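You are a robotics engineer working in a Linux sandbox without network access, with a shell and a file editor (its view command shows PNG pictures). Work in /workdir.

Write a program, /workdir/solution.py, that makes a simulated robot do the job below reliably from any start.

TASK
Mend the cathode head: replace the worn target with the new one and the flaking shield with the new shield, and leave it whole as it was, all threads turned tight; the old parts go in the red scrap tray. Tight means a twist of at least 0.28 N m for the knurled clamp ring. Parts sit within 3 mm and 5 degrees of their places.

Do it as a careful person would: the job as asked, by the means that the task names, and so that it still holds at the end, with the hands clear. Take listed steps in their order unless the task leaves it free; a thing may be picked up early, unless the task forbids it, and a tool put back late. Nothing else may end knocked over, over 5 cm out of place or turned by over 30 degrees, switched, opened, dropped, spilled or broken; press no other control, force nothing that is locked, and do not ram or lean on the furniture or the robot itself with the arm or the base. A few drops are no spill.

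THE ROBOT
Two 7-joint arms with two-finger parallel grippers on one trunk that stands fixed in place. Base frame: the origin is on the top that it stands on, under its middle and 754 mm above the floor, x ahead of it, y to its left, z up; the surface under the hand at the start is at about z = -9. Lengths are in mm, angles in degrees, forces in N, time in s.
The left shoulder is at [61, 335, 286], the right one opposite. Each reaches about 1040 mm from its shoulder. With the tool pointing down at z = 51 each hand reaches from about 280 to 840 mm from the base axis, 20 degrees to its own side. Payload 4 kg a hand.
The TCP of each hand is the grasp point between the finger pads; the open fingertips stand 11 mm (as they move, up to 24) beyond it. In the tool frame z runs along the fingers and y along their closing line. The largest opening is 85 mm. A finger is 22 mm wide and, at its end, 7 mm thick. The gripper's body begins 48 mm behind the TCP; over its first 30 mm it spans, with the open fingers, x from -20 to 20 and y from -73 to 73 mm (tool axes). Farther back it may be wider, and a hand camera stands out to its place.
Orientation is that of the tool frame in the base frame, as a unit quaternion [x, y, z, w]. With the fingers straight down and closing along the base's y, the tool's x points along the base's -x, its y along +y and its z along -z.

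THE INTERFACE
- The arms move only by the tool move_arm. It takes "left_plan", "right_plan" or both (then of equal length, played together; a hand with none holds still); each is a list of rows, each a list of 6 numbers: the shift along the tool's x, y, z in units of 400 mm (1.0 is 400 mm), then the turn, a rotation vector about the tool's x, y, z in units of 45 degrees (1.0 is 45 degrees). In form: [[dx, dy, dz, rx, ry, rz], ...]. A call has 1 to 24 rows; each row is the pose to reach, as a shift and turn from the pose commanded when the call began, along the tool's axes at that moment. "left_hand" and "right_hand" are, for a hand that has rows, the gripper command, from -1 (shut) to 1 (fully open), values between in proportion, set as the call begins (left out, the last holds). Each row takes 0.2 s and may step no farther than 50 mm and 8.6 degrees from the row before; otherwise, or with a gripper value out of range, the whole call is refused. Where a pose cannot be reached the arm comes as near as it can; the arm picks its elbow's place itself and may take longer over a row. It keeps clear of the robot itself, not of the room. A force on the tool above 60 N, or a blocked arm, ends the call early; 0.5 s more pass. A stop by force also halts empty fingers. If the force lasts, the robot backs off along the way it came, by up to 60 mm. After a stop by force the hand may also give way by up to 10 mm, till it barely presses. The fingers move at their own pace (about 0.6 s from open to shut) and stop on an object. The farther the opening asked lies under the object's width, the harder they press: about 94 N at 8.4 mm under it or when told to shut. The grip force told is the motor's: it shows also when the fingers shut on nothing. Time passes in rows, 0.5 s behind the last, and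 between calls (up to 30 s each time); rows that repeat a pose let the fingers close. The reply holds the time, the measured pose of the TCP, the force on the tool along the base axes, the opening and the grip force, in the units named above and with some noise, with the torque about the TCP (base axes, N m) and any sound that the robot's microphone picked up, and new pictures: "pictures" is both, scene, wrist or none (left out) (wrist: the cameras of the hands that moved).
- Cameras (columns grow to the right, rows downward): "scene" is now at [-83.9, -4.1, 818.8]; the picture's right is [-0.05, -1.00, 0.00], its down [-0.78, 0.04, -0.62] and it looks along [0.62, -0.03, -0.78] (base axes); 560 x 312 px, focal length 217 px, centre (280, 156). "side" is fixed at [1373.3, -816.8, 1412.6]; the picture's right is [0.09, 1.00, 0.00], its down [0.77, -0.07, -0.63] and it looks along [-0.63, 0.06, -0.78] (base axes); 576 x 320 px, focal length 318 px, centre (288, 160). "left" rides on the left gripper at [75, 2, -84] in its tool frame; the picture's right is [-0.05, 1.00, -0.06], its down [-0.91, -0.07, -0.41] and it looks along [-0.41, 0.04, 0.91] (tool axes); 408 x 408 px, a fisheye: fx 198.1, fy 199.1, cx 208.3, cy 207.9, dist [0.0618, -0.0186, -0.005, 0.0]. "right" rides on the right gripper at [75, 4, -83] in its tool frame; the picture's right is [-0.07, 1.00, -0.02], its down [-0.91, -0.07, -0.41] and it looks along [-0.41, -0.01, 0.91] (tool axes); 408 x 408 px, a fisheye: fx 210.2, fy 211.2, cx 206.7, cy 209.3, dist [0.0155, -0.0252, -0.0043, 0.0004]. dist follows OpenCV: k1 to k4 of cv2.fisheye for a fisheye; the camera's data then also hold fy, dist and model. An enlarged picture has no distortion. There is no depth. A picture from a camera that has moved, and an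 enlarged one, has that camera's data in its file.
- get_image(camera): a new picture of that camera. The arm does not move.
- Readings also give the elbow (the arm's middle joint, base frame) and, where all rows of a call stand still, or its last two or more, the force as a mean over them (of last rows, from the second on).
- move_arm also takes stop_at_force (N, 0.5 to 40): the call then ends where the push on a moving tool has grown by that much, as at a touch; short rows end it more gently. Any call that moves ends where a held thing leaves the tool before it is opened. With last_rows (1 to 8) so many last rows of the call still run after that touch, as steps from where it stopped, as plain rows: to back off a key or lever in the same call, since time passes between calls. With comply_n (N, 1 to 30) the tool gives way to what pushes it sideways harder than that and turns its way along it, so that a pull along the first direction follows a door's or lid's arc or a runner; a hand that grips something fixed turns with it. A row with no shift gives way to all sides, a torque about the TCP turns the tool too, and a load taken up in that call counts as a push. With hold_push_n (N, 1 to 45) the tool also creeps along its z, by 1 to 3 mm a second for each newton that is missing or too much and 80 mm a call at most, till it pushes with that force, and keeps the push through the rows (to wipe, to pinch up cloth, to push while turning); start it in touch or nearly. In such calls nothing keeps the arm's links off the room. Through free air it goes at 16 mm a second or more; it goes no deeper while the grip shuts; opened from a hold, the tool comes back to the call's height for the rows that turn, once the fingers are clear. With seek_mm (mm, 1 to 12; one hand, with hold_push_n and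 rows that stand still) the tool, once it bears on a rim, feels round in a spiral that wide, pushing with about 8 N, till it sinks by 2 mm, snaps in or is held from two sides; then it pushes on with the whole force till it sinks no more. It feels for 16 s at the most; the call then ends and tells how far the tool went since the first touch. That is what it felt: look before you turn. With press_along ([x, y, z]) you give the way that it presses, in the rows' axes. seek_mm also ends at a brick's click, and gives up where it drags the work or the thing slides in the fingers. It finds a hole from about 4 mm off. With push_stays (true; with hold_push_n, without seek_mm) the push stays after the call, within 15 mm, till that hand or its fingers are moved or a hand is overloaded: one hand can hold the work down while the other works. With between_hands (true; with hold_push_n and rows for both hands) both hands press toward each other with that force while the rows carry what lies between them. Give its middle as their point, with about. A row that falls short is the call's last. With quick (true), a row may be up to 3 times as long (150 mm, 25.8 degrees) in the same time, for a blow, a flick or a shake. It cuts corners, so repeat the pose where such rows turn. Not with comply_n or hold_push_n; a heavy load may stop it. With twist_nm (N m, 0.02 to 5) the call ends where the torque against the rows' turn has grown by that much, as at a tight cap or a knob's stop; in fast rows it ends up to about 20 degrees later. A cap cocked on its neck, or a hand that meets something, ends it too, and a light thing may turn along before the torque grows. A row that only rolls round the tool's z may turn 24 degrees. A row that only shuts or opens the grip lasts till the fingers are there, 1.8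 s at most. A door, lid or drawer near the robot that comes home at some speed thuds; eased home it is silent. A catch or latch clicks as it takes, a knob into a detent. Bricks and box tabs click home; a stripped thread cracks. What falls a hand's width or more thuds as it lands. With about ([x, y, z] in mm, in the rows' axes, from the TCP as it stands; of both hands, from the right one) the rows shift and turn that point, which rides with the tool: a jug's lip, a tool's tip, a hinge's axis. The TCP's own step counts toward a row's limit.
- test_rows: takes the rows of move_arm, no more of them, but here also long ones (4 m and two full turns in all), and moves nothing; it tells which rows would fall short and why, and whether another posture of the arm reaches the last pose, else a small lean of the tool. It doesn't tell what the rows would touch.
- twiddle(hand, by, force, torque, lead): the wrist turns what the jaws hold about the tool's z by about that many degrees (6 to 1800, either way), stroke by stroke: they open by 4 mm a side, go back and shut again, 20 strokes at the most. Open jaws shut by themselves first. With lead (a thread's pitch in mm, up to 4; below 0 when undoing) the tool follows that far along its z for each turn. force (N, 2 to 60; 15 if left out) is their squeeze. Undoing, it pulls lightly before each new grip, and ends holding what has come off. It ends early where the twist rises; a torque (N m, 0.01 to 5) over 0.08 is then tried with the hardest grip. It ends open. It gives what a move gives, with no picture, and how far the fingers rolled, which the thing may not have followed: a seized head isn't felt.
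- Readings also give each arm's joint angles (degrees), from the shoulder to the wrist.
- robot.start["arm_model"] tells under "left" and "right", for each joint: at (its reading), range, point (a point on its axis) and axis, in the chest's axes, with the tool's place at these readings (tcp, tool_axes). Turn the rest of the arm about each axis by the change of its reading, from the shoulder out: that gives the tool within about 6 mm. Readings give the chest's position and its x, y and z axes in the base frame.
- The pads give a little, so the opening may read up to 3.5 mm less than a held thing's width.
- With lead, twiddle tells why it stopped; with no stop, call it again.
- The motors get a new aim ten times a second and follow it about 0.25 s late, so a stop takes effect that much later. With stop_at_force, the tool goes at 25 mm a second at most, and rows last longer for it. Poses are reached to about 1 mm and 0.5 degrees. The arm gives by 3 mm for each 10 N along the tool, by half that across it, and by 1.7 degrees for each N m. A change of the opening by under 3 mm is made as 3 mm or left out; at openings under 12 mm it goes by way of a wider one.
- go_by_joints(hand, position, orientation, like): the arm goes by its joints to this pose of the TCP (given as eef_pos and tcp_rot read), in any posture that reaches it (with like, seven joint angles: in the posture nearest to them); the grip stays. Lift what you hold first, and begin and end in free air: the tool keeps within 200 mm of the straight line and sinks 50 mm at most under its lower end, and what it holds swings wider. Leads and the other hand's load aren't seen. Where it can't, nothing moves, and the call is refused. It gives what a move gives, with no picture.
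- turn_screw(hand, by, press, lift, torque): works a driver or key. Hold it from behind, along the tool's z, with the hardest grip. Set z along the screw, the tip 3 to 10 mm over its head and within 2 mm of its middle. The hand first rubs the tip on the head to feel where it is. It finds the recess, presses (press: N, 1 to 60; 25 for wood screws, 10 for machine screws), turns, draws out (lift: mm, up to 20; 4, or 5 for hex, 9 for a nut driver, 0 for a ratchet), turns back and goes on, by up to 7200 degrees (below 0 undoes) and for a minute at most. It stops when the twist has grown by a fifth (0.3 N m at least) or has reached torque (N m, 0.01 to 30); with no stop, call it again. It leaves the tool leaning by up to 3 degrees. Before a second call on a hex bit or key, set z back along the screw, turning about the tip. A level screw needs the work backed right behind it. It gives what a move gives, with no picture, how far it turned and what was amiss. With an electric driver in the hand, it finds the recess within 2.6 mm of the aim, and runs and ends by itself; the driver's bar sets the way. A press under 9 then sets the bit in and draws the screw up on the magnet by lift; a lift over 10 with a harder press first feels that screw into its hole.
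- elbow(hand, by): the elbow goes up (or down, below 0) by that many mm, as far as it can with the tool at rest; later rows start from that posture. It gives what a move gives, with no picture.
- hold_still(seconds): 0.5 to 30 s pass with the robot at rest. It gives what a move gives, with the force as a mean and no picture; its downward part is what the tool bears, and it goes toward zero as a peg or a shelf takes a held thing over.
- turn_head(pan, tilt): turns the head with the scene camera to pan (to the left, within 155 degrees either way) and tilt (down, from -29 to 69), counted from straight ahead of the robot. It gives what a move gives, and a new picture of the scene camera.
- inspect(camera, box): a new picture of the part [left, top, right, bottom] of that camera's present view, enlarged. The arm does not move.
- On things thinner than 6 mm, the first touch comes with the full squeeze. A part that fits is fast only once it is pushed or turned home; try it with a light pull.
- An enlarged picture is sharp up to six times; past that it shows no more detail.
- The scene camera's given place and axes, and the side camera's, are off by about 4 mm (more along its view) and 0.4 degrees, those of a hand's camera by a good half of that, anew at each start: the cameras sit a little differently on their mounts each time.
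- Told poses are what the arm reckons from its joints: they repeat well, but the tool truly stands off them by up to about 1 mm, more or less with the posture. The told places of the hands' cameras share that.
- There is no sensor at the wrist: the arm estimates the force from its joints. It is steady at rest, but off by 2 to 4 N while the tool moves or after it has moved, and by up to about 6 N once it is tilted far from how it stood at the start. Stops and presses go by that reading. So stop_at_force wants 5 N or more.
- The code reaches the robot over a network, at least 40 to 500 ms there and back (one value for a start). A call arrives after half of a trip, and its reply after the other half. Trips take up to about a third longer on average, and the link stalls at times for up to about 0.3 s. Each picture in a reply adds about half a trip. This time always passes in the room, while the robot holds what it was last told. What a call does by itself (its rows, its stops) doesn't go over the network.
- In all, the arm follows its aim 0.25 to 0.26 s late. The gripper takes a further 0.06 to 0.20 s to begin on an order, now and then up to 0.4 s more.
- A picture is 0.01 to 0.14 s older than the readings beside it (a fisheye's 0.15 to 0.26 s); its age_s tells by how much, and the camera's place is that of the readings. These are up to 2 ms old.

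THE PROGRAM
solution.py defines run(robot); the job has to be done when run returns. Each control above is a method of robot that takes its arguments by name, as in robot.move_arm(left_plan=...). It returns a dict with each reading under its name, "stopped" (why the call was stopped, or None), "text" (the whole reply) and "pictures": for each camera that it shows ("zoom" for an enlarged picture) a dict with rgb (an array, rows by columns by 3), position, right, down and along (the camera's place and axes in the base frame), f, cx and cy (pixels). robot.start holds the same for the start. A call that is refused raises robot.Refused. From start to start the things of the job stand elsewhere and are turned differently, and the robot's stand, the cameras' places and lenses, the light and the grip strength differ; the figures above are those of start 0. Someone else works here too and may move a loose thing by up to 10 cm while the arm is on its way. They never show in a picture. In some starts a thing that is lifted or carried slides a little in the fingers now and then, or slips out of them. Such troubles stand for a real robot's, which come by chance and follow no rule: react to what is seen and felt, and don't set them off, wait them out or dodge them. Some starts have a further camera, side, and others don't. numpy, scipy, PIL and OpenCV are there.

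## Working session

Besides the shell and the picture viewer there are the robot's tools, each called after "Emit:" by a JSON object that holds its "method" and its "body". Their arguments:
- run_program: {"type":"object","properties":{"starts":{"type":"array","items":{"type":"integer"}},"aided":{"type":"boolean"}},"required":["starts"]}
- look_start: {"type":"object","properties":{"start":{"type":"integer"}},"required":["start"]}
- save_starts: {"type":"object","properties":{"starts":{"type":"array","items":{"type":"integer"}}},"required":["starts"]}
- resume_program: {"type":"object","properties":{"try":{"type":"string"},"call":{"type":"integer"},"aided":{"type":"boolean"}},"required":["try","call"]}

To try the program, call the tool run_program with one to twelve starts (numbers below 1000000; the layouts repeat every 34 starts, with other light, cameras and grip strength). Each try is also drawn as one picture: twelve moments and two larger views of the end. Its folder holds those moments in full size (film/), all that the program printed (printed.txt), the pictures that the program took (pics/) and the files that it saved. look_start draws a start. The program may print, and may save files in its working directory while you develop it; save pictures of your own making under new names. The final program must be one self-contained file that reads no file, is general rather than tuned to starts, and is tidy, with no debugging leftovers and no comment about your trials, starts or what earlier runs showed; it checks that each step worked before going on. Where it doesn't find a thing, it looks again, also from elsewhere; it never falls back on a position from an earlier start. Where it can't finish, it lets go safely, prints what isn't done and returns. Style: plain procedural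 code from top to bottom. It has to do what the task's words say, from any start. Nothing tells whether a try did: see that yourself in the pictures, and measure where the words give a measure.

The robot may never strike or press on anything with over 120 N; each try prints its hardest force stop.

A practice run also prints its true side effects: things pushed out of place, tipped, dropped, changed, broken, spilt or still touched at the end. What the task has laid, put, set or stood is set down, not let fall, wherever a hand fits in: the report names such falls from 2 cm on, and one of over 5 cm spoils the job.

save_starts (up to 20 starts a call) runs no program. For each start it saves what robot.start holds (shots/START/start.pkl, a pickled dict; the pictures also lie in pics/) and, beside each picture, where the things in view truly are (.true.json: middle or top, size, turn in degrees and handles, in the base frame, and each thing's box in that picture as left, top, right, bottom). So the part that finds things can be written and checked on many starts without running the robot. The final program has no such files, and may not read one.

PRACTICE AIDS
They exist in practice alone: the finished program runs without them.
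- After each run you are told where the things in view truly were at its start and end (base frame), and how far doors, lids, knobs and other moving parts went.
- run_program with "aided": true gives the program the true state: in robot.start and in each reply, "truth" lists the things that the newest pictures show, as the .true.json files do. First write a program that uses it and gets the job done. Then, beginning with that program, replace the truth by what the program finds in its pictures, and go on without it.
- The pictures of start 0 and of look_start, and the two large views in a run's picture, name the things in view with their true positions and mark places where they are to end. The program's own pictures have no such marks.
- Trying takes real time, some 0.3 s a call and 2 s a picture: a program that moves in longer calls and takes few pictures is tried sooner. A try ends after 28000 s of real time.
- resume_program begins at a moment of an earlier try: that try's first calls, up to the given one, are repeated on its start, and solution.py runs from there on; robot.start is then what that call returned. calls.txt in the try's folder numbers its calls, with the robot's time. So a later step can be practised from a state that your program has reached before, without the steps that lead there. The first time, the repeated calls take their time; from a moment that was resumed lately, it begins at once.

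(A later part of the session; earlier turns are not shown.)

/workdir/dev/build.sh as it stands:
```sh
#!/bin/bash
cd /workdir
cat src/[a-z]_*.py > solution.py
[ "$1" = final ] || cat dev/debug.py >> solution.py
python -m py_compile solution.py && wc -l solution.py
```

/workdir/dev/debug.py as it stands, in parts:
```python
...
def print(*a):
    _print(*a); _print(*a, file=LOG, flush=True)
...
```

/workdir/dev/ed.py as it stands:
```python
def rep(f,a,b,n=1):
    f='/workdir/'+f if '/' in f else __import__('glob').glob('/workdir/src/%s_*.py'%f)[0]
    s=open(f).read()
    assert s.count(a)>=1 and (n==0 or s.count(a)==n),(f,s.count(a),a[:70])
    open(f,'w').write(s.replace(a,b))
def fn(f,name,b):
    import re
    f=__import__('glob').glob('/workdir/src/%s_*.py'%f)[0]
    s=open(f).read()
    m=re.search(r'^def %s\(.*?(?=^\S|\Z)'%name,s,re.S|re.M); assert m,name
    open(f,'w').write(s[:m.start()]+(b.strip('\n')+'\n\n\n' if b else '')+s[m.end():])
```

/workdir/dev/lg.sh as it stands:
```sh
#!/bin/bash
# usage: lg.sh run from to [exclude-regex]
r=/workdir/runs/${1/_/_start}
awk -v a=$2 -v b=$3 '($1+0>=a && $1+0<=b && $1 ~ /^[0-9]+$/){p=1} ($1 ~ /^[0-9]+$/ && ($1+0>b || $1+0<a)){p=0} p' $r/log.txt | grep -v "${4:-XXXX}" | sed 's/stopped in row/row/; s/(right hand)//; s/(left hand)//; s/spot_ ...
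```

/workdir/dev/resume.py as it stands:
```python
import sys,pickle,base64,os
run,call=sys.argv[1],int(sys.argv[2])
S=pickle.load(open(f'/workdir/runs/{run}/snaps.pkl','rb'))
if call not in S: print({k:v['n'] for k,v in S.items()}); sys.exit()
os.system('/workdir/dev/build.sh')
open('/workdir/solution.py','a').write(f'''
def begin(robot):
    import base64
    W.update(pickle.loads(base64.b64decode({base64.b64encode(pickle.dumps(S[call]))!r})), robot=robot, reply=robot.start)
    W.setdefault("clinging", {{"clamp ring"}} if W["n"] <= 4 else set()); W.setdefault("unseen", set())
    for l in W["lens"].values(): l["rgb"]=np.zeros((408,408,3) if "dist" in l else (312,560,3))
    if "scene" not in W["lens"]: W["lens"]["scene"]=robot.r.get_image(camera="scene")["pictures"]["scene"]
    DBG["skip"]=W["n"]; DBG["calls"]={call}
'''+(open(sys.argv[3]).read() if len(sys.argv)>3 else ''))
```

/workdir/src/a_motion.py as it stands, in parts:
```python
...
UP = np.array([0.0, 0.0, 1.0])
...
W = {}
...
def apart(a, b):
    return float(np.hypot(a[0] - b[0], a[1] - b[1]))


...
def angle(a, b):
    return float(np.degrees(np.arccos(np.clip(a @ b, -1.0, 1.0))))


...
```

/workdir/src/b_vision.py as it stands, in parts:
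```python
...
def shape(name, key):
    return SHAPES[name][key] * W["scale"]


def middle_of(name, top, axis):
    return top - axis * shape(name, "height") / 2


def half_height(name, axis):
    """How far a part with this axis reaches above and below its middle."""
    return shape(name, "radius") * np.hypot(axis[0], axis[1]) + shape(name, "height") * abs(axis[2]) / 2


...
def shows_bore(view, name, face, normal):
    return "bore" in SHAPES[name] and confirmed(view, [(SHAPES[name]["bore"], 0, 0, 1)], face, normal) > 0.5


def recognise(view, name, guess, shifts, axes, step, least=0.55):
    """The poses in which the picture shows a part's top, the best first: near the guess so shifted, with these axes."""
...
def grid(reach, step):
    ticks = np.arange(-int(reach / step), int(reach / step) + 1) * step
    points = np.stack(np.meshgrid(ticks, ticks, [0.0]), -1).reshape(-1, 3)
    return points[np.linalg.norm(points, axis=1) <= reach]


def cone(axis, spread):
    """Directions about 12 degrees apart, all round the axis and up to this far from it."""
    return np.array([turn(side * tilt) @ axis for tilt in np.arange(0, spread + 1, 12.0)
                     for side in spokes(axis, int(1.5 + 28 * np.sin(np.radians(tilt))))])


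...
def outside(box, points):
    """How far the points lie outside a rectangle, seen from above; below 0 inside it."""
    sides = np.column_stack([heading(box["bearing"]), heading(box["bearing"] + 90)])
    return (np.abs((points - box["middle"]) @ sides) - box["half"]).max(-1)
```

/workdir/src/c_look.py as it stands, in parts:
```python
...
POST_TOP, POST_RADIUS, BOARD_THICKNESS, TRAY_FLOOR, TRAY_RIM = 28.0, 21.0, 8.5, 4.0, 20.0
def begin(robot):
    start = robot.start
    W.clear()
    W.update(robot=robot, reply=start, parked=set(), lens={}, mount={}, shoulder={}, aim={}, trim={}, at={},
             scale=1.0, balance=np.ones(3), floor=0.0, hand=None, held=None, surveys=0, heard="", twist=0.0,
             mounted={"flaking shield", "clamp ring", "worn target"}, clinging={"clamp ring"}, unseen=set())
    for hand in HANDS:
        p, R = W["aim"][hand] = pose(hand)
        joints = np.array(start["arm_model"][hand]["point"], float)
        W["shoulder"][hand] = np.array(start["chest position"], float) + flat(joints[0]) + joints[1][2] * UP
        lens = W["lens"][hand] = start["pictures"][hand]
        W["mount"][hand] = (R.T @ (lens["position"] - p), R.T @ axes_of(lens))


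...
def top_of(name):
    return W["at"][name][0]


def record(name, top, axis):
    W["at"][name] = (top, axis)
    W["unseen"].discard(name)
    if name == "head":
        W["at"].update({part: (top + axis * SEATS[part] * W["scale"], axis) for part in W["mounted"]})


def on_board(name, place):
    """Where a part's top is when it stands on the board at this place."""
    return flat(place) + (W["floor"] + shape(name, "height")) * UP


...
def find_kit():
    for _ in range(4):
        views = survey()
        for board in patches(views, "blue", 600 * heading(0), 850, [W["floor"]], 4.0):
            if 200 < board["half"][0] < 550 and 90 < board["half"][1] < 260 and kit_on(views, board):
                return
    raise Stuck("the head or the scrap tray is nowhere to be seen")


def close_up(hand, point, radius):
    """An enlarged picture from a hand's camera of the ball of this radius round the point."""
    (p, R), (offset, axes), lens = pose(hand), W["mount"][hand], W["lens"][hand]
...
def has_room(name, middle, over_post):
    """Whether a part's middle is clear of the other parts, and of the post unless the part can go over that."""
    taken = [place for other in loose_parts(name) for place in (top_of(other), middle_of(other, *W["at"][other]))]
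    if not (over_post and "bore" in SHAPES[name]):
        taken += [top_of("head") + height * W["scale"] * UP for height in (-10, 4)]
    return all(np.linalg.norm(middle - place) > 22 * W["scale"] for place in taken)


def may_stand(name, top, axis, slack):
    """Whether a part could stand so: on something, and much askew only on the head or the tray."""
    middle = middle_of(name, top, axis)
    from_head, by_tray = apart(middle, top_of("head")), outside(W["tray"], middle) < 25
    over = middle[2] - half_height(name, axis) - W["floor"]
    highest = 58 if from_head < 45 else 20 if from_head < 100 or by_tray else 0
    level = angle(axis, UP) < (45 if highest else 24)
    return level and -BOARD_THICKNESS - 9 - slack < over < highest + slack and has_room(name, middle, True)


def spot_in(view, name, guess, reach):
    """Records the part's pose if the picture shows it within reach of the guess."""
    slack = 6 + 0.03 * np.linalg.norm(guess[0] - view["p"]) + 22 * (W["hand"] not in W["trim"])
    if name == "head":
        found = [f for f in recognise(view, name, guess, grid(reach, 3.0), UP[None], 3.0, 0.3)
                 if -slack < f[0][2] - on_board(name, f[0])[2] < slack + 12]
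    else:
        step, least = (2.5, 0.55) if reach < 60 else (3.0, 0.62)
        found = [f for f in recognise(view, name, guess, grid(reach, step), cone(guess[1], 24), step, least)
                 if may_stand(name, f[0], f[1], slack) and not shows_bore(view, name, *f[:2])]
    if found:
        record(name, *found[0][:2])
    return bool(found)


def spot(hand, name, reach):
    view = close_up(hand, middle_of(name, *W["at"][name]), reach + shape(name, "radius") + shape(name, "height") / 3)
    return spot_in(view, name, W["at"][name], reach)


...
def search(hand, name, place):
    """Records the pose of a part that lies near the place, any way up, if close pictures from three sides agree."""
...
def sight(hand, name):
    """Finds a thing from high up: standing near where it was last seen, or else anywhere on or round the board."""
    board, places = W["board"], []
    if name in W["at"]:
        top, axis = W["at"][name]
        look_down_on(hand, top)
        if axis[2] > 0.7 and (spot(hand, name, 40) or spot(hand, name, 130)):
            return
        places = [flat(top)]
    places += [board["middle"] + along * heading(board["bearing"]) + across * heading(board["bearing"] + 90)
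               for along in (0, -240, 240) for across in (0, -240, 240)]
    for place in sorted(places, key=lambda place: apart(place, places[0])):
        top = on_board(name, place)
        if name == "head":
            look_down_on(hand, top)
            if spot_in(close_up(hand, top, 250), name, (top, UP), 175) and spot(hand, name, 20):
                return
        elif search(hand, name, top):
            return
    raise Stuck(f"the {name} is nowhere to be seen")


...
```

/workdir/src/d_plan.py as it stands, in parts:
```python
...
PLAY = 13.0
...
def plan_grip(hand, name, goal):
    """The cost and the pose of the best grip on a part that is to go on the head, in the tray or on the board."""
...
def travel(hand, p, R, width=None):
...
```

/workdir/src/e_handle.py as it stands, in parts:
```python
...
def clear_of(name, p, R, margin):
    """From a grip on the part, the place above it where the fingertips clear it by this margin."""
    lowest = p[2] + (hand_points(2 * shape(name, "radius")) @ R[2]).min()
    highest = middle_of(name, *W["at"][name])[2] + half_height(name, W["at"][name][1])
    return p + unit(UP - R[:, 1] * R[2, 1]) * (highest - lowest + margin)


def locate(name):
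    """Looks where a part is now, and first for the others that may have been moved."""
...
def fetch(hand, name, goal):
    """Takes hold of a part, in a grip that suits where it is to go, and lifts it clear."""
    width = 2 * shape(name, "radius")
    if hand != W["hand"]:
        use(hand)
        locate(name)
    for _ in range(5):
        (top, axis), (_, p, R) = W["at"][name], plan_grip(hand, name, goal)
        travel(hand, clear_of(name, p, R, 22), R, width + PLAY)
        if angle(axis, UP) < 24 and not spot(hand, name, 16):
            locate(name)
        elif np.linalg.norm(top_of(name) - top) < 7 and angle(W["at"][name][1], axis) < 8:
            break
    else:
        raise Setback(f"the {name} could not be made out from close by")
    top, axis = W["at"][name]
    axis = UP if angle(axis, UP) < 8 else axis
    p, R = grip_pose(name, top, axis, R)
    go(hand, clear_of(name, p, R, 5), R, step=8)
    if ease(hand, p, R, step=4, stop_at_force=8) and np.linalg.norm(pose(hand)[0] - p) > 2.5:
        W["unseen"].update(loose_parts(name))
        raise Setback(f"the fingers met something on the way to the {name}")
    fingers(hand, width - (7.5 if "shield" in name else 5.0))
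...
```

Emit:
{"method": "resume_program", "body": {"try": "037_start88", "call": 145, "aided": true}}

```text
start 88: the program ran to its end; ended at 905 s after 292 calls; force stops 0; side effects: none; picture: runs/040_start88/film.png
truly, at the start (base frame, mm): cathode head middle [696.0, 38.0, 25.0], turned -23.0 degrees; new target middle [601.0, -121.0, 10.0], turned -116.0 degrees; knurled clamp ring middle [696.0, 38.0, 45.0], turned -23.0 degrees; new shield middle [458.0, -98.0, 26.0], turned 13.0 degrees; worn target middle [696.0, 38.0, 48.0], turned -23.0 degrees; flaking shield middle [696.0, 38.0, 39.0], turned -23.0 degrees; scrap tray top [887.0, -77.0, 9.0], turned 0.0 degrees; sputter leaflet middle [684.0, 268.0, 136.0], turned -2.0 degrees; blue lab t-shirt middle [180.0, -45.0, 41.0], its own corners (two of the hem, then the upper outer ends) [[274.0, -40.0, 1.0], [169.0, -63.0, -1.0], [265.0, 82.0, 10.0], [247.0, -107.0, -1.0]], the middle of its top edge [71.0, -9.0, 3.0], 12% lying open; sputter head kit board middle [691.0, -6.0, 2.0], turned -2.0 degrees
truly, at the end (base frame, mm): cathode head middle [697.0, 38.0, 25.0], turned -23.0 degrees; new target middle [697.0, 38.0, 48.0], turned 0.0 degrees; knurled clamp ring middle [553.0, 14.0, 15.0], turned 4.0 degrees; new shield middle [458.0, 61.0, 33.0], turned 88.0 degrees; worn target middle [846.0, -57.0, 15.0], turned -39.0 degrees; flaking shield middle [922.0, -89.0, 30.0], turned -23.0 degrees; scrap tray top [887.0, -77.0, 9.0], turned 0.0 degrees
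Trying again: the clamp ring could not be made out from close by
Trying again: the clamp ring could not be made out from close by
Trying again: the clamp ring could not be made out from close by
Trying again: the clamp ring could not be made out from close by
Trying again: the clamp ring could not be made out from close by
Trying again: the clamp ring could not be made out from close by
Stopped because the clamp ring could not be made out from close by. Not done: putting the clamp ring on; tightening the clamp ring; putting the new shield on; pressing the new shield home; a last look at the flaking shield; a last look at the worn target
```

```bash
cd /workdir && W=185 dev/lg.sh 040_88 0 290 "still_there\|left_hand\|> sight\|> rel" | head -80
```

```text
 147 303 new target [601.67 -120.62 16.79] 40 -> True [601.56 -120.56 17.24] tilt 0.4 q [1.0] TRUE [601.0, -121.0] [5.0, 15.0] tilt 0 yaw -116.0
 147 303 FLIP grip 6.341331757312834
 149 308 new target [601.56 -120.56 17.24] 16 -> True [601.01 -120.69 16.5 ] tilt 0.2 q [1.0] TRUE [601.0, -121.0] [5.0, 15.0] tilt 0 yaw -116.0
 150 308 move {'stop_at_f': '8'} [604.9, -115.8, 35.7] R(az50,lean33.4) F [-0.5, 0.2, 0.9] T 0.02 w 48.4 g 0.1 
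 152 314 FLIP place 35.618757377538216
 154 318 move {'stop_at_f': '6'} [593.2, -83.8, 29.6] R(az50,lean57.0) F [1.2, 1.1, 2.1] T 0.03 w 35.2 g 34.5 row 7 : FORCE
 156 324 FLIPPED new target ([605.72 -68.92 23.44],[-0.64 -0.77 -0.01])
 159 330 clamp ring [552.79 14.05 26.6 ] 40 -> True [554.06 14.41 24.78] tilt 0.7 q [1.0] TRUE [553.0, 14.0] [5.0, 26.0] tilt 0 yaw 112.0
 159 330 FLIP grip 11.590993259295454
 161 334 clamp ring [554.06 14.41 24.78] 16 -> True [553.1 13.34 26.82] tilt 0.3 q [0.99] TRUE [553.0, 14.0] [5.0, 26.0] tilt 0 yaw 112.0
 162 334 move {'stop_at_f': '8'} [554.4, 8.9, 33.5] R(az-78,lean33.1) F [0.3, 0.6, 0.7] T 0.15 w 60.1 g 0.0 
 164 340 FLIP place 6.292350808808917
 166 346 move {'stop_at_f': '6'} [536.8, 16.6, 33.5] R(az-3,lean57.2) F [0.6, -1.8, 3.4] T 0.08 w 46.0 g 35.5 row 7 : FORCE
 168 352 FLIPPED clamp ring ([543.87 15.86 28.7 ],[-1. 0.05 -0. ])
 176 366 resting_poses (view,view,view) clamp ring [543.87 15.86 27.33] -> (([556.46 16.43 29.26],[1. -0.03 0.02]),([698.73 39.53 30.43],[-0.54 0.16 0.83])) 
 182 405 search left clamp ring [543.87 15.86 27.33] -> True (0.79,[556.2 16.7 29.05],[1. -0.04 -0. ])[556.2 16.7 29.05][-1. 0.04 0. ] q [0.77] TRUE [555.0, 16.0] [1.0, 56.0] tilt 90 ya
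 182 405 FLIP grip 228.69300831680638
 184 411 move {'stop_at_f': '8'} [568.8, 16.0, 38.2] R(az-3,lean28.9) F [-0.5, 0.3, 1.0] T -0.01 w 59.5 g 0.0 
 186 418 FLIP place 25.316750055688747
 188 423 move {'stop_at_f': '6'} [545.1, 12.5, 31.2] R(az12,lean56.8) F [1.3, -0.8, 2.4] T 0.17 w 46.0 g 35.8 row 7 : FORCE
 190 428 FLIPPED clamp ring ([552.19 14.83 7.71],[-0.08 -0.02 -1. ])
 193 433 new shield [459.27 -97.88 48.98] 40 -> True [459.4 -97.73 48.76] tilt 1.2 q [0.98] TRUE [458.0, -98.0] [5.0, 47.0] tilt 0 yaw 13.0
 193 433 FLIP grip 2.8720025888301848
 195 438 new shield [459.4 -97.73 48.76] 16 -> True [459.12 -98.13 48.75] tilt 0.3 q [0.78] TRUE [458.0, -98.0] [5.0, 47.0] tilt 0 yaw 13.0
 196 438 move {'stop_at_f': '8'} [464.0, -98.9, 45.5] R(az-2,lean32.9) F [-0.6, -0.2, 1.4] T -0.04 w 68.4 g 0.1 
 198 444 FLIP place 7.288903122256825
 200 450 move {'stop_at_f': '6'} [439.2, 62.7, 37.9] R(az-2,lean57.0) F [2.2, -0.9, 2.2] T 0.07 w 54.9 g 35.2 row 9 : FORCE
 202 456 FLIPPED new shield ([435.55 63.18 33.01],[-1. 0.03 0. ])
 202 456 > mount new target 1.00
 204 460 new target [605.72 -68.92 17.11] 40 -> False TRUE [614.0, -68.0] [4.0, 42.0] tilt 90 yaw 140.0
 205 460 new target [605.72 -68.92 17.11] 130 -> False TRUE [614.0, -68.0] [4.0, 42.0] tilt 90 yaw 140.0
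 211 470 resting_poses (view,view,view) new target [605.72 -68.92 17.11] -> (([614.61 -67.54 23.04],[0.64 0.77 -0. ])) 
 219 518 search left new target [605.72 -68.92 17.11] -> True (0.75,[614.69 -67.85 22.98],[0.65 0.76 -0. ])[614.69 -67.85 22.98][-0.65 -0.76 0. ] q [0.88] TRUE [614.0, -68.0] [4.0, 42.0
 219 518 plan_grip left new target head -> (38.09,[601.51 -83.31 33.72],R(az-130,lean33.0)) 
 219 518 plan_grip right new target head -> (40.57,[599.25 -85.96 29.46],R(az50,lean57.0)) 
 219 518 > move_part new target board
 219 518 plan_grip left new target board -> (36.92,[601.51 -83.31 33.72],R(az-130,lean33.0)) 
 219 518 plan_grip right new target board -> (35.67,[599.25 -85.96 29.46],R(az50,lean57.0)) 
 219 518 > fetch left new target board
 219 518 plan_grip left new target board -> (36.92,[601.51 -83.31 33.72],R(az-130,lean33.0)) 
 222 528 move {'stop_at_f': '8'} [601.5, -83.0, 33.3] R(az-130,lean33.1) F [0.3, 0.7, 1.1] T 0.01 w 48.8 g 0.0 
 225 533 measure_hold left -> True (new target,[-6.79 -0.05 16. ],[0.83 -0.01 -0.55]) q [0.9] w 35.2
 225 533 > set_down left board
 228 540 measure_hold left -> True (new target,[-6.49 0.17 16.19],[0.83 -0.01 -0.56]) q [0.92] w 35.2
 229 540 move {'stop_at_f': '6'} [591.4, -64.6, 30.1] R(az-7,lean56.6) F [-0.2, -1.8, 2.9] T 0.26 w 35.2 g 20.4 row 10 : FORCE
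 234 552 new target [601.28 -65.73 15.77] 40 -> True [603.55 -64.69 16.69] tilt 3.1 q [1.0] TRUE [602.0, -66.0] [5.0, 15.0] tilt 0 yaw -13.0
 234 552 plan_grip left new target head -> (0.17,[602.77 -64.27 33.54],R(az-36,lean3.0)) 
 234 552 plan_grip right new target head -> (4.25,[602. -64.59 33.78],R(az26,lean6.5)) 
 234 552 > fetch left new target head
 234 552 plan_grip left new target head -> (0.17,[602.77 -64.27 33.54],R(az-36,lean3.0)) 
 236 557 new target [603.55 -64.69 16.69] 16 -> True [602.56 -65.54 16.46] tilt 0.1 q [1.0] TRUE [602.0, -66.0] [5.0, 15.0] tilt 0 yaw -13.0
 238 558 move {'stop_at_f': '8'} [601.9, -64.6, 33.1] R(az-36,lean2.6) F [0.5, -0.6, 2.3] T 0.01 w 48.4 g 0.2 
 241 562 measure_hold left -> True (new target,[-0.57 -0.06 17.38],[0.06 0. -1. ]) q [0.92] w 35.2
 244 567 measure_hold left -> True (new target,[-0.67 0.04 17.41],[0.06 0. -1. ]) q [0.84] w 35.2
 245 567 head [696.97 38.74 20.47] 12 -> True [696.43 38.04 19.57] tilt 0.1 q [0.81] TRUE [697.0, 38.0] [5.0, 44.0] tilt 0 yaw -23.0
 248 570 move {'stop_at_f': '6'} [696.0, 38.2, 70.8] R(az-24,lean3.2) F [-1.1, 0.1, 0.6] T 0.06 w 35.2 g 21.2 row 7 : FORCE
 248 572 lower_onto_head left new target [0. 0. 0.] -> -0.57 
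 251 575 head [696.43 38.04 19.57] 14 -> True [696.36 38.04 19.62] tilt 0.1 q [0.9] TRUE [697.0, 38.0] [5.0, 44.0] tilt 0 yaw -23.0
 251 575 seat_error left new target -> (-0.20,0.39,0.37) 
 251 575 > mount clamp ring 5.00
 254 580 clamp ring [552.19 14.83 27.33] 40 -> False TRUE [553.0, 14.0] [5.0, 26.0] tilt 180 yaw 4.0
 255 580 clamp ring [552.19 14.83 27.33] 130 -> True [553.9 14.55 13.34] tilt 9.6 q [0.84] TRUE [553.0, 14.0] [5.0, 26.0] tilt 180 yaw 4.0
 255 580 plan_grip left clamp ring head -> (351.64,[554.99 14.18 20.38],R(az-18,lean0.2)) 
 255 580 plan_grip right clamp ring head -> (370.93,[555.06 14.47 20.38],R(az170,lean1.0)) 
 255 580 > move_part clamp ring board
 255 580 plan_grip left clamp ring board -> (339.04,[554.99 14.18 20.38],R(az-18,lean0.2)) 
 255 580 plan_grip right clamp ring board -> (356.94,[555.06 14.47 20.38],R(az-10,lean1.0)) 
 255 580 > fetch left clamp ring board
 255 580 plan_grip left clamp ring board -> (339.04,[554.99 14.18 20.38],R(az-18,lean0.2)) 
 257 586 clamp ring [553.9 14.55 13.34] 16 -> False TRUE [553.0, 14.0] [5.0, 26.0] tilt 180 yaw 4.0
 260 591 clamp ring [553.9 14.55 13.34] 40 -> True [554.01 13.99 8.49] tilt 19.3 q [0.81] TRUE [553.0, 14.0] [5.0, 26.0] tilt 180 yaw 4.0
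 260 591 plan_grip left clamp ring board -> (554.52,[554.54 13.84 16.1 ],R(az-48,lean2.3)) 
 262 596 clamp ring [554.01 13.99 8.49] 16 -> False TRUE [553.0, 14.0] [5.0, 26.0] tilt 180 yaw 4.0
 265 601 clamp ring [554.01 13.99 8.49] 40 -> True [554.19 14.53 7.27] tilt 18.7 q [0.82] TRUE [553.0, 14.0] [5.0, 26.0] tilt 180 yaw 4.0
 265 601 plan_grip left clamp ring board -> (596.86,[554.54 14.01 14.84],R(az-32,lean1.9)) 
 267 606 clamp ring [554.19 14.53 7.27] 16 -> False TRUE [553.0, 14.0] [5.0, 26.0] tilt 180 yaw 4.0
 270 611 clamp ring [554.19 14.53 7.27] 40 -> False TRUE [553.0, 14.0] [5.0, 26.0] tilt 180 yaw 4.0
 271 611 clamp ring [554.19 14.53 7.27] 130 -> True [553.6 14.5 11.68] tilt 10.0 q [0.86] TRUE [553.0, 14.0] [5.0, 26.0] tilt 180 yaw 4.0
 271 611 plan_grip left clamp ring board -> (407.41,[554.65 13.89 18.72],R(az-33,lean0.4)) 
 273 616 clamp ring [553.6 14.5 11.68] 16 -> False TRUE [553.0, 14.0] [5.0, 26.0] tilt 180 yaw 4.0
```

```bash
cd /workdir && python - <<'E'
import re,glob,numpy as np,collections
D=collections.defaultdict(list)
for f in glob.glob('runs/02[5-9]*/log.txt')+glob.glob('runs/03[67]*/log.txt'):
    for l in open(f):
        m=re.search(r'spot_in view (\w+ \w+) \[.*?\] (\d+) -> True \[(.*?)\] tilt (\S+) +q \[(.*?)\] TRUE \[(.*?)\] \[(.*?)\] tilt (\d+)',l)
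        if m and int(m[8])<3:
            p=np.array(m[3].split(),float); t=eval(m[6]); z=eval(m[7])[1]
            if np.hypot(p[0]-t[0],p[1]-t[1])<20: D[m[1],int(m[2])>30].append((p[2]-z,float(m[4]),f[5:-8],l.split()[0]))
for k in sorted(D):
    v=np.array([x[:2] for x in D[k]]); print(k,len(v),np.percentile(v[:,0],[0,1,5,50,95,99,100]).round(1),'tilt',np.percentile(v[:,1],[50,95,99,100]).round(1),min(D[k])[2:],max(D[k])[2:])
E
```

```text
('clamp ring', False) 72 [-1.3 -1.3 -1.  -0.1  2.1  2.8  2.9] tilt [0.2 0.4 0.6 0.7] ('028_start43', '156') ('037_start83', '106')
('clamp ring', True) 40 [-5.1 -4.9 -4.5 -3.3 -0.5  1.8  3.3] tilt [0.7 1.9 2.2 2.3] ('028_start43', '154') ('037_start78', '178')
('flaking shield', False) 57 [-1.6 -1.1 -0.5  0.4  2.6  3.4  3.7] tilt [0.3 3.7 4.5 4.8] ('025_start33', '70') ('037_start83', '36')
('flaking shield', True) 100 [-4.9 -4.1 -3.4 -0.7  1.7  1.9  4.1] tilt [0.3 3.  5.6 8. ] ('025_start33', '68') ('037_start83', '47')
('new shield', False) 26 [-0.9 -0.8 -0.6  0.2  2.   2.4  2.6] tilt [0.2 0.3 0.3 0.3] ('037_start71', '302') ('037_start83', '231')
('new shield', True) 47 [-5.4 -4.4 -3.  -0.6  1.6  2.   2. ] tilt [1.4 4.9 5.8 5.8] ('028_start44', '230') ('037_start88', '30')
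('new target', False) 34 [-1.  -0.9 -0.5  0.3  1.8  3.   3.4] tilt [0.2 0.4 0.5 0.5] ('028_start45', '151') ('037_start83', '150')
('new target', True) 55 [-1.7 -1.5 -1.   0.6  3.1  4.5  4.5] tilt [0.6 5.3 8.2 8.9] ('028_start43', '133') ('037_start83', '32')
('worn target', False) 35 [-0.9 -0.9 -0.8  0.1  1.8  2.3  2.4] tilt [0.1 0.3 0.4 0.4] ('036_start78', '122') ('037_start83', '126')
('worn target', True) 68 [-4.  -3.8 -3.3 -1.   1.3  1.9  2.1] tilt [ 0.2 23.  27.  27.5] ('036_start68', '143') ('037_start83', '265')
```

```bash
cd /workdir && python - <<'E'
exec(open('dev/ed.py').read())
fn('c','may_stand','''
def may_stand(name, top, axis):
    """Whether a part could stand so: on something, and much askew only on the head or the tray."""
    middle = middle_of(name, top, axis)
    from_head, by_tray = apart(middle, top_of("head")), outside(W["tray"], middle) < 25
    lowest = W["floor"] - BOARD_THICKNESS * (outside(W["board"], middle) > -25)
    highest = W["floor"] + (62 if from_head < 45 else 24 if from_head < 100 or by_tray else 4)
    if angle(axis, UP) > (45 if from_head < 100 or by_tray else 24) or not has_room(name, middle, True):
        return False
    return top[2] - shape(name, "height") > lowest - 10 and middle[2] - half_height(name, axis) < highest + 10
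''')
fn('c','spot_in','''
def spot_in(view, name, guess, reach):
    """Records the part's pose if the picture shows it within reach of the guess."""
    if name == "head":
        slack = 6 + 0.03 * np.linalg.norm(guess[0] - view["p"]) + 22 * (W["hand"] not in W["trim"])
        found = [f for f in recognise(view, name, guess, grid(reach, 3.0), UP[None], 3.0, 0.3)
                 if -slack < f[0][2] - on_board(name, f[0])[2] < slack + 12]
    else:
        step, least = (2.5, 0.55) if reach < 60 else (3.0, 0.62)
        found = [f for f in recognise(view, name, guess, grid(reach, step), cone(guess[1], 24), step, least)
                 if may_stand(name, *f[:2]) and not shows_bore(view, name, *f[:2])]
    if found:
        record(name, *found[0][:2])
    return bool(found)
''')
rep('e','''    for _ in range(5):
        (top, axis), (_, p, R) = W["at"][name], plan_grip(hand, name, goal)
        travel(hand, clear_of(name, p, R, 22), R, width + PLAY)
        if angle(axis, UP) < 24 and not spot(hand, name, 16):
            locate(name)
        elif np.linalg.norm(top_of(name) - top) < 7 and angle(W["at"][name][1], axis) < 8:
            break
    else:
''','''    for _ in range(4):
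        (top, axis), (_, p, R) = W["at"][name], plan_grip(hand, name, goal)
        travel(hand, clear_of(name, p, R, 22), R, width + PLAY)
        if angle(axis, UP) < 24 and not spot(hand, name, 16):
            locate(name)
        elif np.linalg.norm(top_of(name) - top) < 7 and angle(W["at"][name][1], axis) < 8:
            break
    else:
        W["doubted"].add(name)
''')
rep('c','if axis[2] > 0.7 and (spot(hand, name, 40) or spot(hand, name, 130)):\n            return\n','if axis[2] > 0.7 and name not in W["doubted"] and (spot(hand, name, 40) or spot(hand, name, 130)):\n            return\n        W["doubted"].discard(name)\n')
rep('c','''twist=0.0,
             mounted={"flaking shield", "clamp ring", "worn target"}, clinging={"clamp ring"}, unseen=set())''','''twist=0.0,
             mounted={"flaking shield", "clamp ring", "worn target"}, clinging={"clamp ring"}, unseen=set(),
             doubted=set())''')
rep('dev/resume.py','W.setdefault("unseen", set())','W.setdefault("unseen", set()); W.setdefault("doubted", set())')
E
python dev/resume.py 040_start88 -1; python dev/resume.py 040_start88 251
```

```text
{202: 6, 251: 7}
1586 solution.py
```

Emit:
{"method": "resume_program", "body": {"try": "040_start88", "call": 251, "aided": true}}

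```text
start 88: the program ran to its end; ended at 2007 s after 526 calls; force stops 0; side effects: none; picture: runs/041_start88/film.png
truly, at the start (base frame, mm): cathode head middle [696.0, 38.0, 25.0], turned -23.0 degrees; new target middle [601.0, -121.0, 10.0], turned -116.0 degrees; knurled clamp ring middle [696.0, 38.0, 45.0], turned -23.0 degrees; new shield middle [458.0, -98.0, 26.0], turned 13.0 degrees; worn target middle [696.0, 38.0, 48.0], turned -23.0 degrees; flaking shield middle [696.0, 38.0, 39.0], turned -23.0 degrees; scrap tray top [887.0, -77.0, 9.0], turned 0.0 degrees; sputter leaflet middle [684.0, 268.0, 136.0], turned -2.0 degrees; blue lab t-shirt middle [180.0, -45.0, 41.0], its own corners (two of the hem, then the upper outer ends) [[274.0, -40.0, 1.0], [169.0, -63.0, -1.0], [265.0, 82.0, 10.0], [247.0, -107.0, -1.0]], the middle of its top edge [71.0, -9.0, 3.0], 12% lying open; sputter head kit board middle [691.0, -6.0, 2.0], turned -2.0 degrees
truly, at the end (base frame, mm): cathode head middle [699.0, 37.0, 25.0], turned -23.0 degrees; new target middle [699.0, 36.0, 48.0], turned 0.0 degrees; knurled clamp ring middle [699.0, 37.0, 46.0], turned 178.0 degrees; new shield middle [699.0, 37.0, 39.0], turned 157.0 degrees; worn target middle [847.0, -58.0, 15.0], turned -39.0 degrees; flaking shield middle [924.0, -90.0, 30.0], turned -23.0 degrees; scrap tray top [888.0, -78.0, 9.0], turned 0.0 degrees
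Trying again: the clamp ring did not find its way onto the head
Trying again: the new shield could not be made out from close by
Trying again: the new shield is not in the fingers
Trying again: the new shield did not find its way onto the head
The new parts are on and the old ones in the tray. The clamp ring bore 0.53 N m.
```

```bash
cd /workdir && W=175 dev/lg.sh 041_88 250 400 "still_there\|_hand\|> sight\|> rel\|resting\|plan_grip\| head \[\|> set_d\|> move_p" | head -60
```

```text
 251 575 > mount clamp ring 5.00
 254 580 clamp ring [552.19 14.83 27.33] 40 -> False TRUE [553.0, 14.0] [5.0, 26.0] tilt 180 yaw 4.0
 255 580 clamp ring [552.19 14.83 27.33] 130 -> False TRUE [553.0, 14.0] [5.0, 26.0] tilt 180 yaw 4.0
 267 629 search left clamp ring [552.19 14.83 27.33] -> True (0.88,[553.59 14.55 15.69],[-0. 0.01 1. ])[553.59 14.55 15.69][-0. 0.01 1. ] q [0.81] TRUE [553.0, 14.0] [5.0, 26.
 267 629 > fetch left clamp ring head
 269 636 clamp ring [553.58 14.6 25.91] 16 -> False TRUE [553.0, 14.0] [5.0, 26.0] tilt 180 yaw 4.0
 272 640 clamp ring [553.58 14.6 25.91] 40 -> False TRUE [553.0, 14.0] [5.0, 26.0] tilt 180 yaw 4.0
 273 640 clamp ring [553.58 14.6 25.91] 130 -> False TRUE [553.0, 14.0] [5.0, 26.0] tilt 180 yaw 4.0
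 287 698 search left clamp ring [553.58 14.6 27.33] -> True (0.87,[553.47 14.43 15.92],[-0. 0. 1.])[553.47 14.43 15.92][0. -0. -1.] q [0.79] TRUE [553.0, 14.0] [5.0, 26.0] til
 290 706 move {'stop_at_f': '8'} [555.3, 8.7, 32.1] R(az-77,lean33.0) F [0.7, 0.4, 1.4] T 0.11 w 59.1 g 0.1 
 293 711 measure_hold left -> True (clamp ring,[4.79 0.21 14.3 ],[0.96 -0. 0.29]) q [0.6] w 46.0
 298 719 measure_hold left -> False (clamp ring,[4.79 0.21 14.3 ],[0.96 -0. 0.29]) q [] w 46.0
 301 719 move {} [683.3, 37.2, 84.1] R(az5,lean97.8) F [3.3, 0.5, 3.1] T -0.35 w 46.0 g 21.3 row 15 : the arm was blocked (hand on something outside); the commanded pose is no
 302 723 move {} [681.7, 36.7, 89.4] R(az6,lean98.9) F [3.0, 0.2, 2.2] T -0.28 w 46.0 g 21.1 row 3 : the arm was blocked (hand on something outside); the commanded pose is now
 303 724 move {'stop_at_f': '6'} [681.1, 37.3, 92.3] R(az6,lean99.4) F [3.4, 0.0, 1.4] T -0.2 w 46.0 g 20.8 row 5 : the arm was blocked (hand on something outside); the comman
 303 726 lower_onto_head left clamp ring [0. 0. 0.] -> 41.92 
 305 729 measure_hold left -> False (clamp ring,[4.79 0.21 14.3 ],[0.96 -0. 0.29]) q [] w 46.0
 312 741 measure_hold left -> False (clamp ring,[4.79 0.21 14.3 ],[0.96 -0. 0.29]) q [] w 46.0
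 314 741 move {} [684.0, 37.3, 83.3] R(az6,lean97.6) F [2.1, -0.7, 1.6] T -0.09 w 46.0 g 20.8 row 15 : the arm was blocked (hand on something outside); the commanded pose is n
 315 746 move {} [682.5, 37.0, 88.7] R(az6,lean98.7) F [2.5, -0.6, 1.2] T -0.17 w 46.0 g 21.2 row 3 : the arm was blocked (hand on something outside); the commanded pose is no
 316 747 move {'stop_at_f': '6'} [682.0, 37.1, 91.1] R(az6,lean99.1) F [2.6, -0.3, 0.6] T -0.21 w 46.0 g 21.0 row 5 : the arm was blocked (hand on something outside); the comm
 316 748 lower_onto_head left clamp ring [0. 0. 0.] -> 41.54 
 318 751 measure_hold left -> True (clamp ring,[8.28 -0.14 15.47],[0.99 0. 0.12]) q [0.57] w 46.0
 320 754 measure_hold left -> False (clamp ring,[8.28 -0.14 15.47],[0.99 0. 0.12]) q [] w 46.0
 328 767 measure_hold left -> False (clamp ring,[8.28 -0.14 15.47],[0.99 0. 0.12]) q [] w 46.0
 336 781 measure_hold left -> False (clamp ring,[8.28 -0.14 15.47],[0.99 0. 0.12]) q [0.53] w 46.0
 338 781 move {} [681.3, 35.4, 73.5] R(az6,lean95.7) F [2.3, 0.1, 3.3] T -0.14 w 46.0 g 21.7 row 19 : the arm was blocked (hand on something outside); the commanded pose is no
 339 786 move {} [681.1, 37.7, 73.9] R(az6,lean95.9) F [2.8, -0.6, 2.8] T 0.01 w 46.0 g 21.0 row 6 : the arm was blocked (hand on something outside); the commanded pose is now
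 340 788 move {'stop_at_f': '6'} [681.1, 37.6, 74.2] R(az6,lean95.9) F [2.1, 0.0, 3.2] T -0.07 w 46.0 g 21.3 row 7 : the arm was blocked (hand on something outside); the comma
 340 790 lower_onto_head left clamp ring [0.9 0. 0. ] -> 33.94 
 342 793 measure_hold left -> False (clamp ring,[8.28 -0.14 15.47],[0.99 0. 0.12]) q [] w 46.0
 350 806 measure_hold left -> False (clamp ring,[8.28 -0.14 15.47],[0.99 0. 0.12]) q [] w 46.0
 352 806 move {} [680.3, 37.0, 76.8] R(az6,lean96.4) F [2.1, 0.5, 1.0] T -0.31 w 46.0 g 21.5 row 15 : the arm was blocked (hand on something outside); the commanded pose is no
 353 811 move {} [680.4, 37.1, 76.5] R(az6,lean96.4) F [2.2, 0.7, 1.2] T -0.33 w 46.0 g 20.7 row 5 : the arm was blocked (hand on something outside); the commanded pose is now
 354 812 move {'stop_at_f': '6'} [680.3, 37.4, 76.9] R(az6,lean96.5) F [2.1, 0.6, 1.4] T -0.35 w 46.0 g 20.7 row 8 : the arm was blocked (hand on something outside); the comma
 354 814 lower_onto_head left clamp ring [-0.45 0.78 0. ] -> 29.37 
 356 818 measure_hold left -> False (clamp ring,[8.28 -0.14 15.47],[0.99 0. 0.12]) q [] w 46.0
 364 831 measure_hold left -> False (clamp ring,[8.28 -0.14 15.47],[0.99 0. 0.12]) q [0.52] w 46.0
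 366 831 move {} [680.0, 35.0, 74.7] R(az5,lean95.9) F [2.4, -0.3, 1.8] T -0.19 w 46.0 g 21.0 row 17 : the arm was blocked (hand on something outside); the commanded pose is n
 367 836 move {} [679.5, 34.8, 77.0] R(az5,lean96.4) F [2.8, -0.4, 1.7] T -0.2 w 46.0 g 21.4 row 5 : the arm was blocked (hand on something outside); the commanded pose is now
 368 837 move {'stop_at_f': '6'} [679.5, 34.8, 77.1] R(az5,lean96.4) F [2.9, -0.4, 1.8] T -0.18 w 46.0 g 21.9 row 7 : the arm was blocked (hand on something outside); the comm
 368 839 lower_onto_head left clamp ring [-0.45 -0.78 0. ] -> 32.84 
 372 843 measure_hold left -> False (clamp ring,[8.28 -0.14 15.47],[0.99 0. 0.12]) q [] w 46.0
 373 843 move {'stop_at_f': '6'} [541.9, 10.4, 35.8] R(az13,lean55.4) F [0.8, 0.4, 3.6] T -0.1 w 46.0 g 21.2 row 24 : FORCE
Trying again: the clamp ring did not find its way onto the head
 375 853 > mount clamp ring 5.00
 378 858 new shield [435.55 63.18 48.7 ] 40 -> False TRUE [461.0, 76.0] [-5.0, 70.0] tilt 90 yaw -87.0
 379 858 new shield [435.55 63.18 48.7 ] 130 -> False TRUE [461.0, 76.0] [-5.0, 70.0] tilt 90 yaw -87.0
 393 916 search left new shield [435.55 63.18 48.7 ] -> True (0.78,[461.94 77.29 33.28],[-1. -0.06 -0.01])[461.94 77.29 33.28][1. 0.06 0.01] q [] TRUE [461.0, 76.0] [-5.0, 70.
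 395 920 clamp ring [558.9 14.25 33.82] 40 -> False TRUE [562.0, 10.0] [-1.0, 58.0] tilt 90 yaw 103.0
 396 920 clamp ring [558.9 14.25 33.82] 130 -> False TRUE [562.0, 10.0] [-1.0, 58.0] tilt 90 yaw 103.0
```

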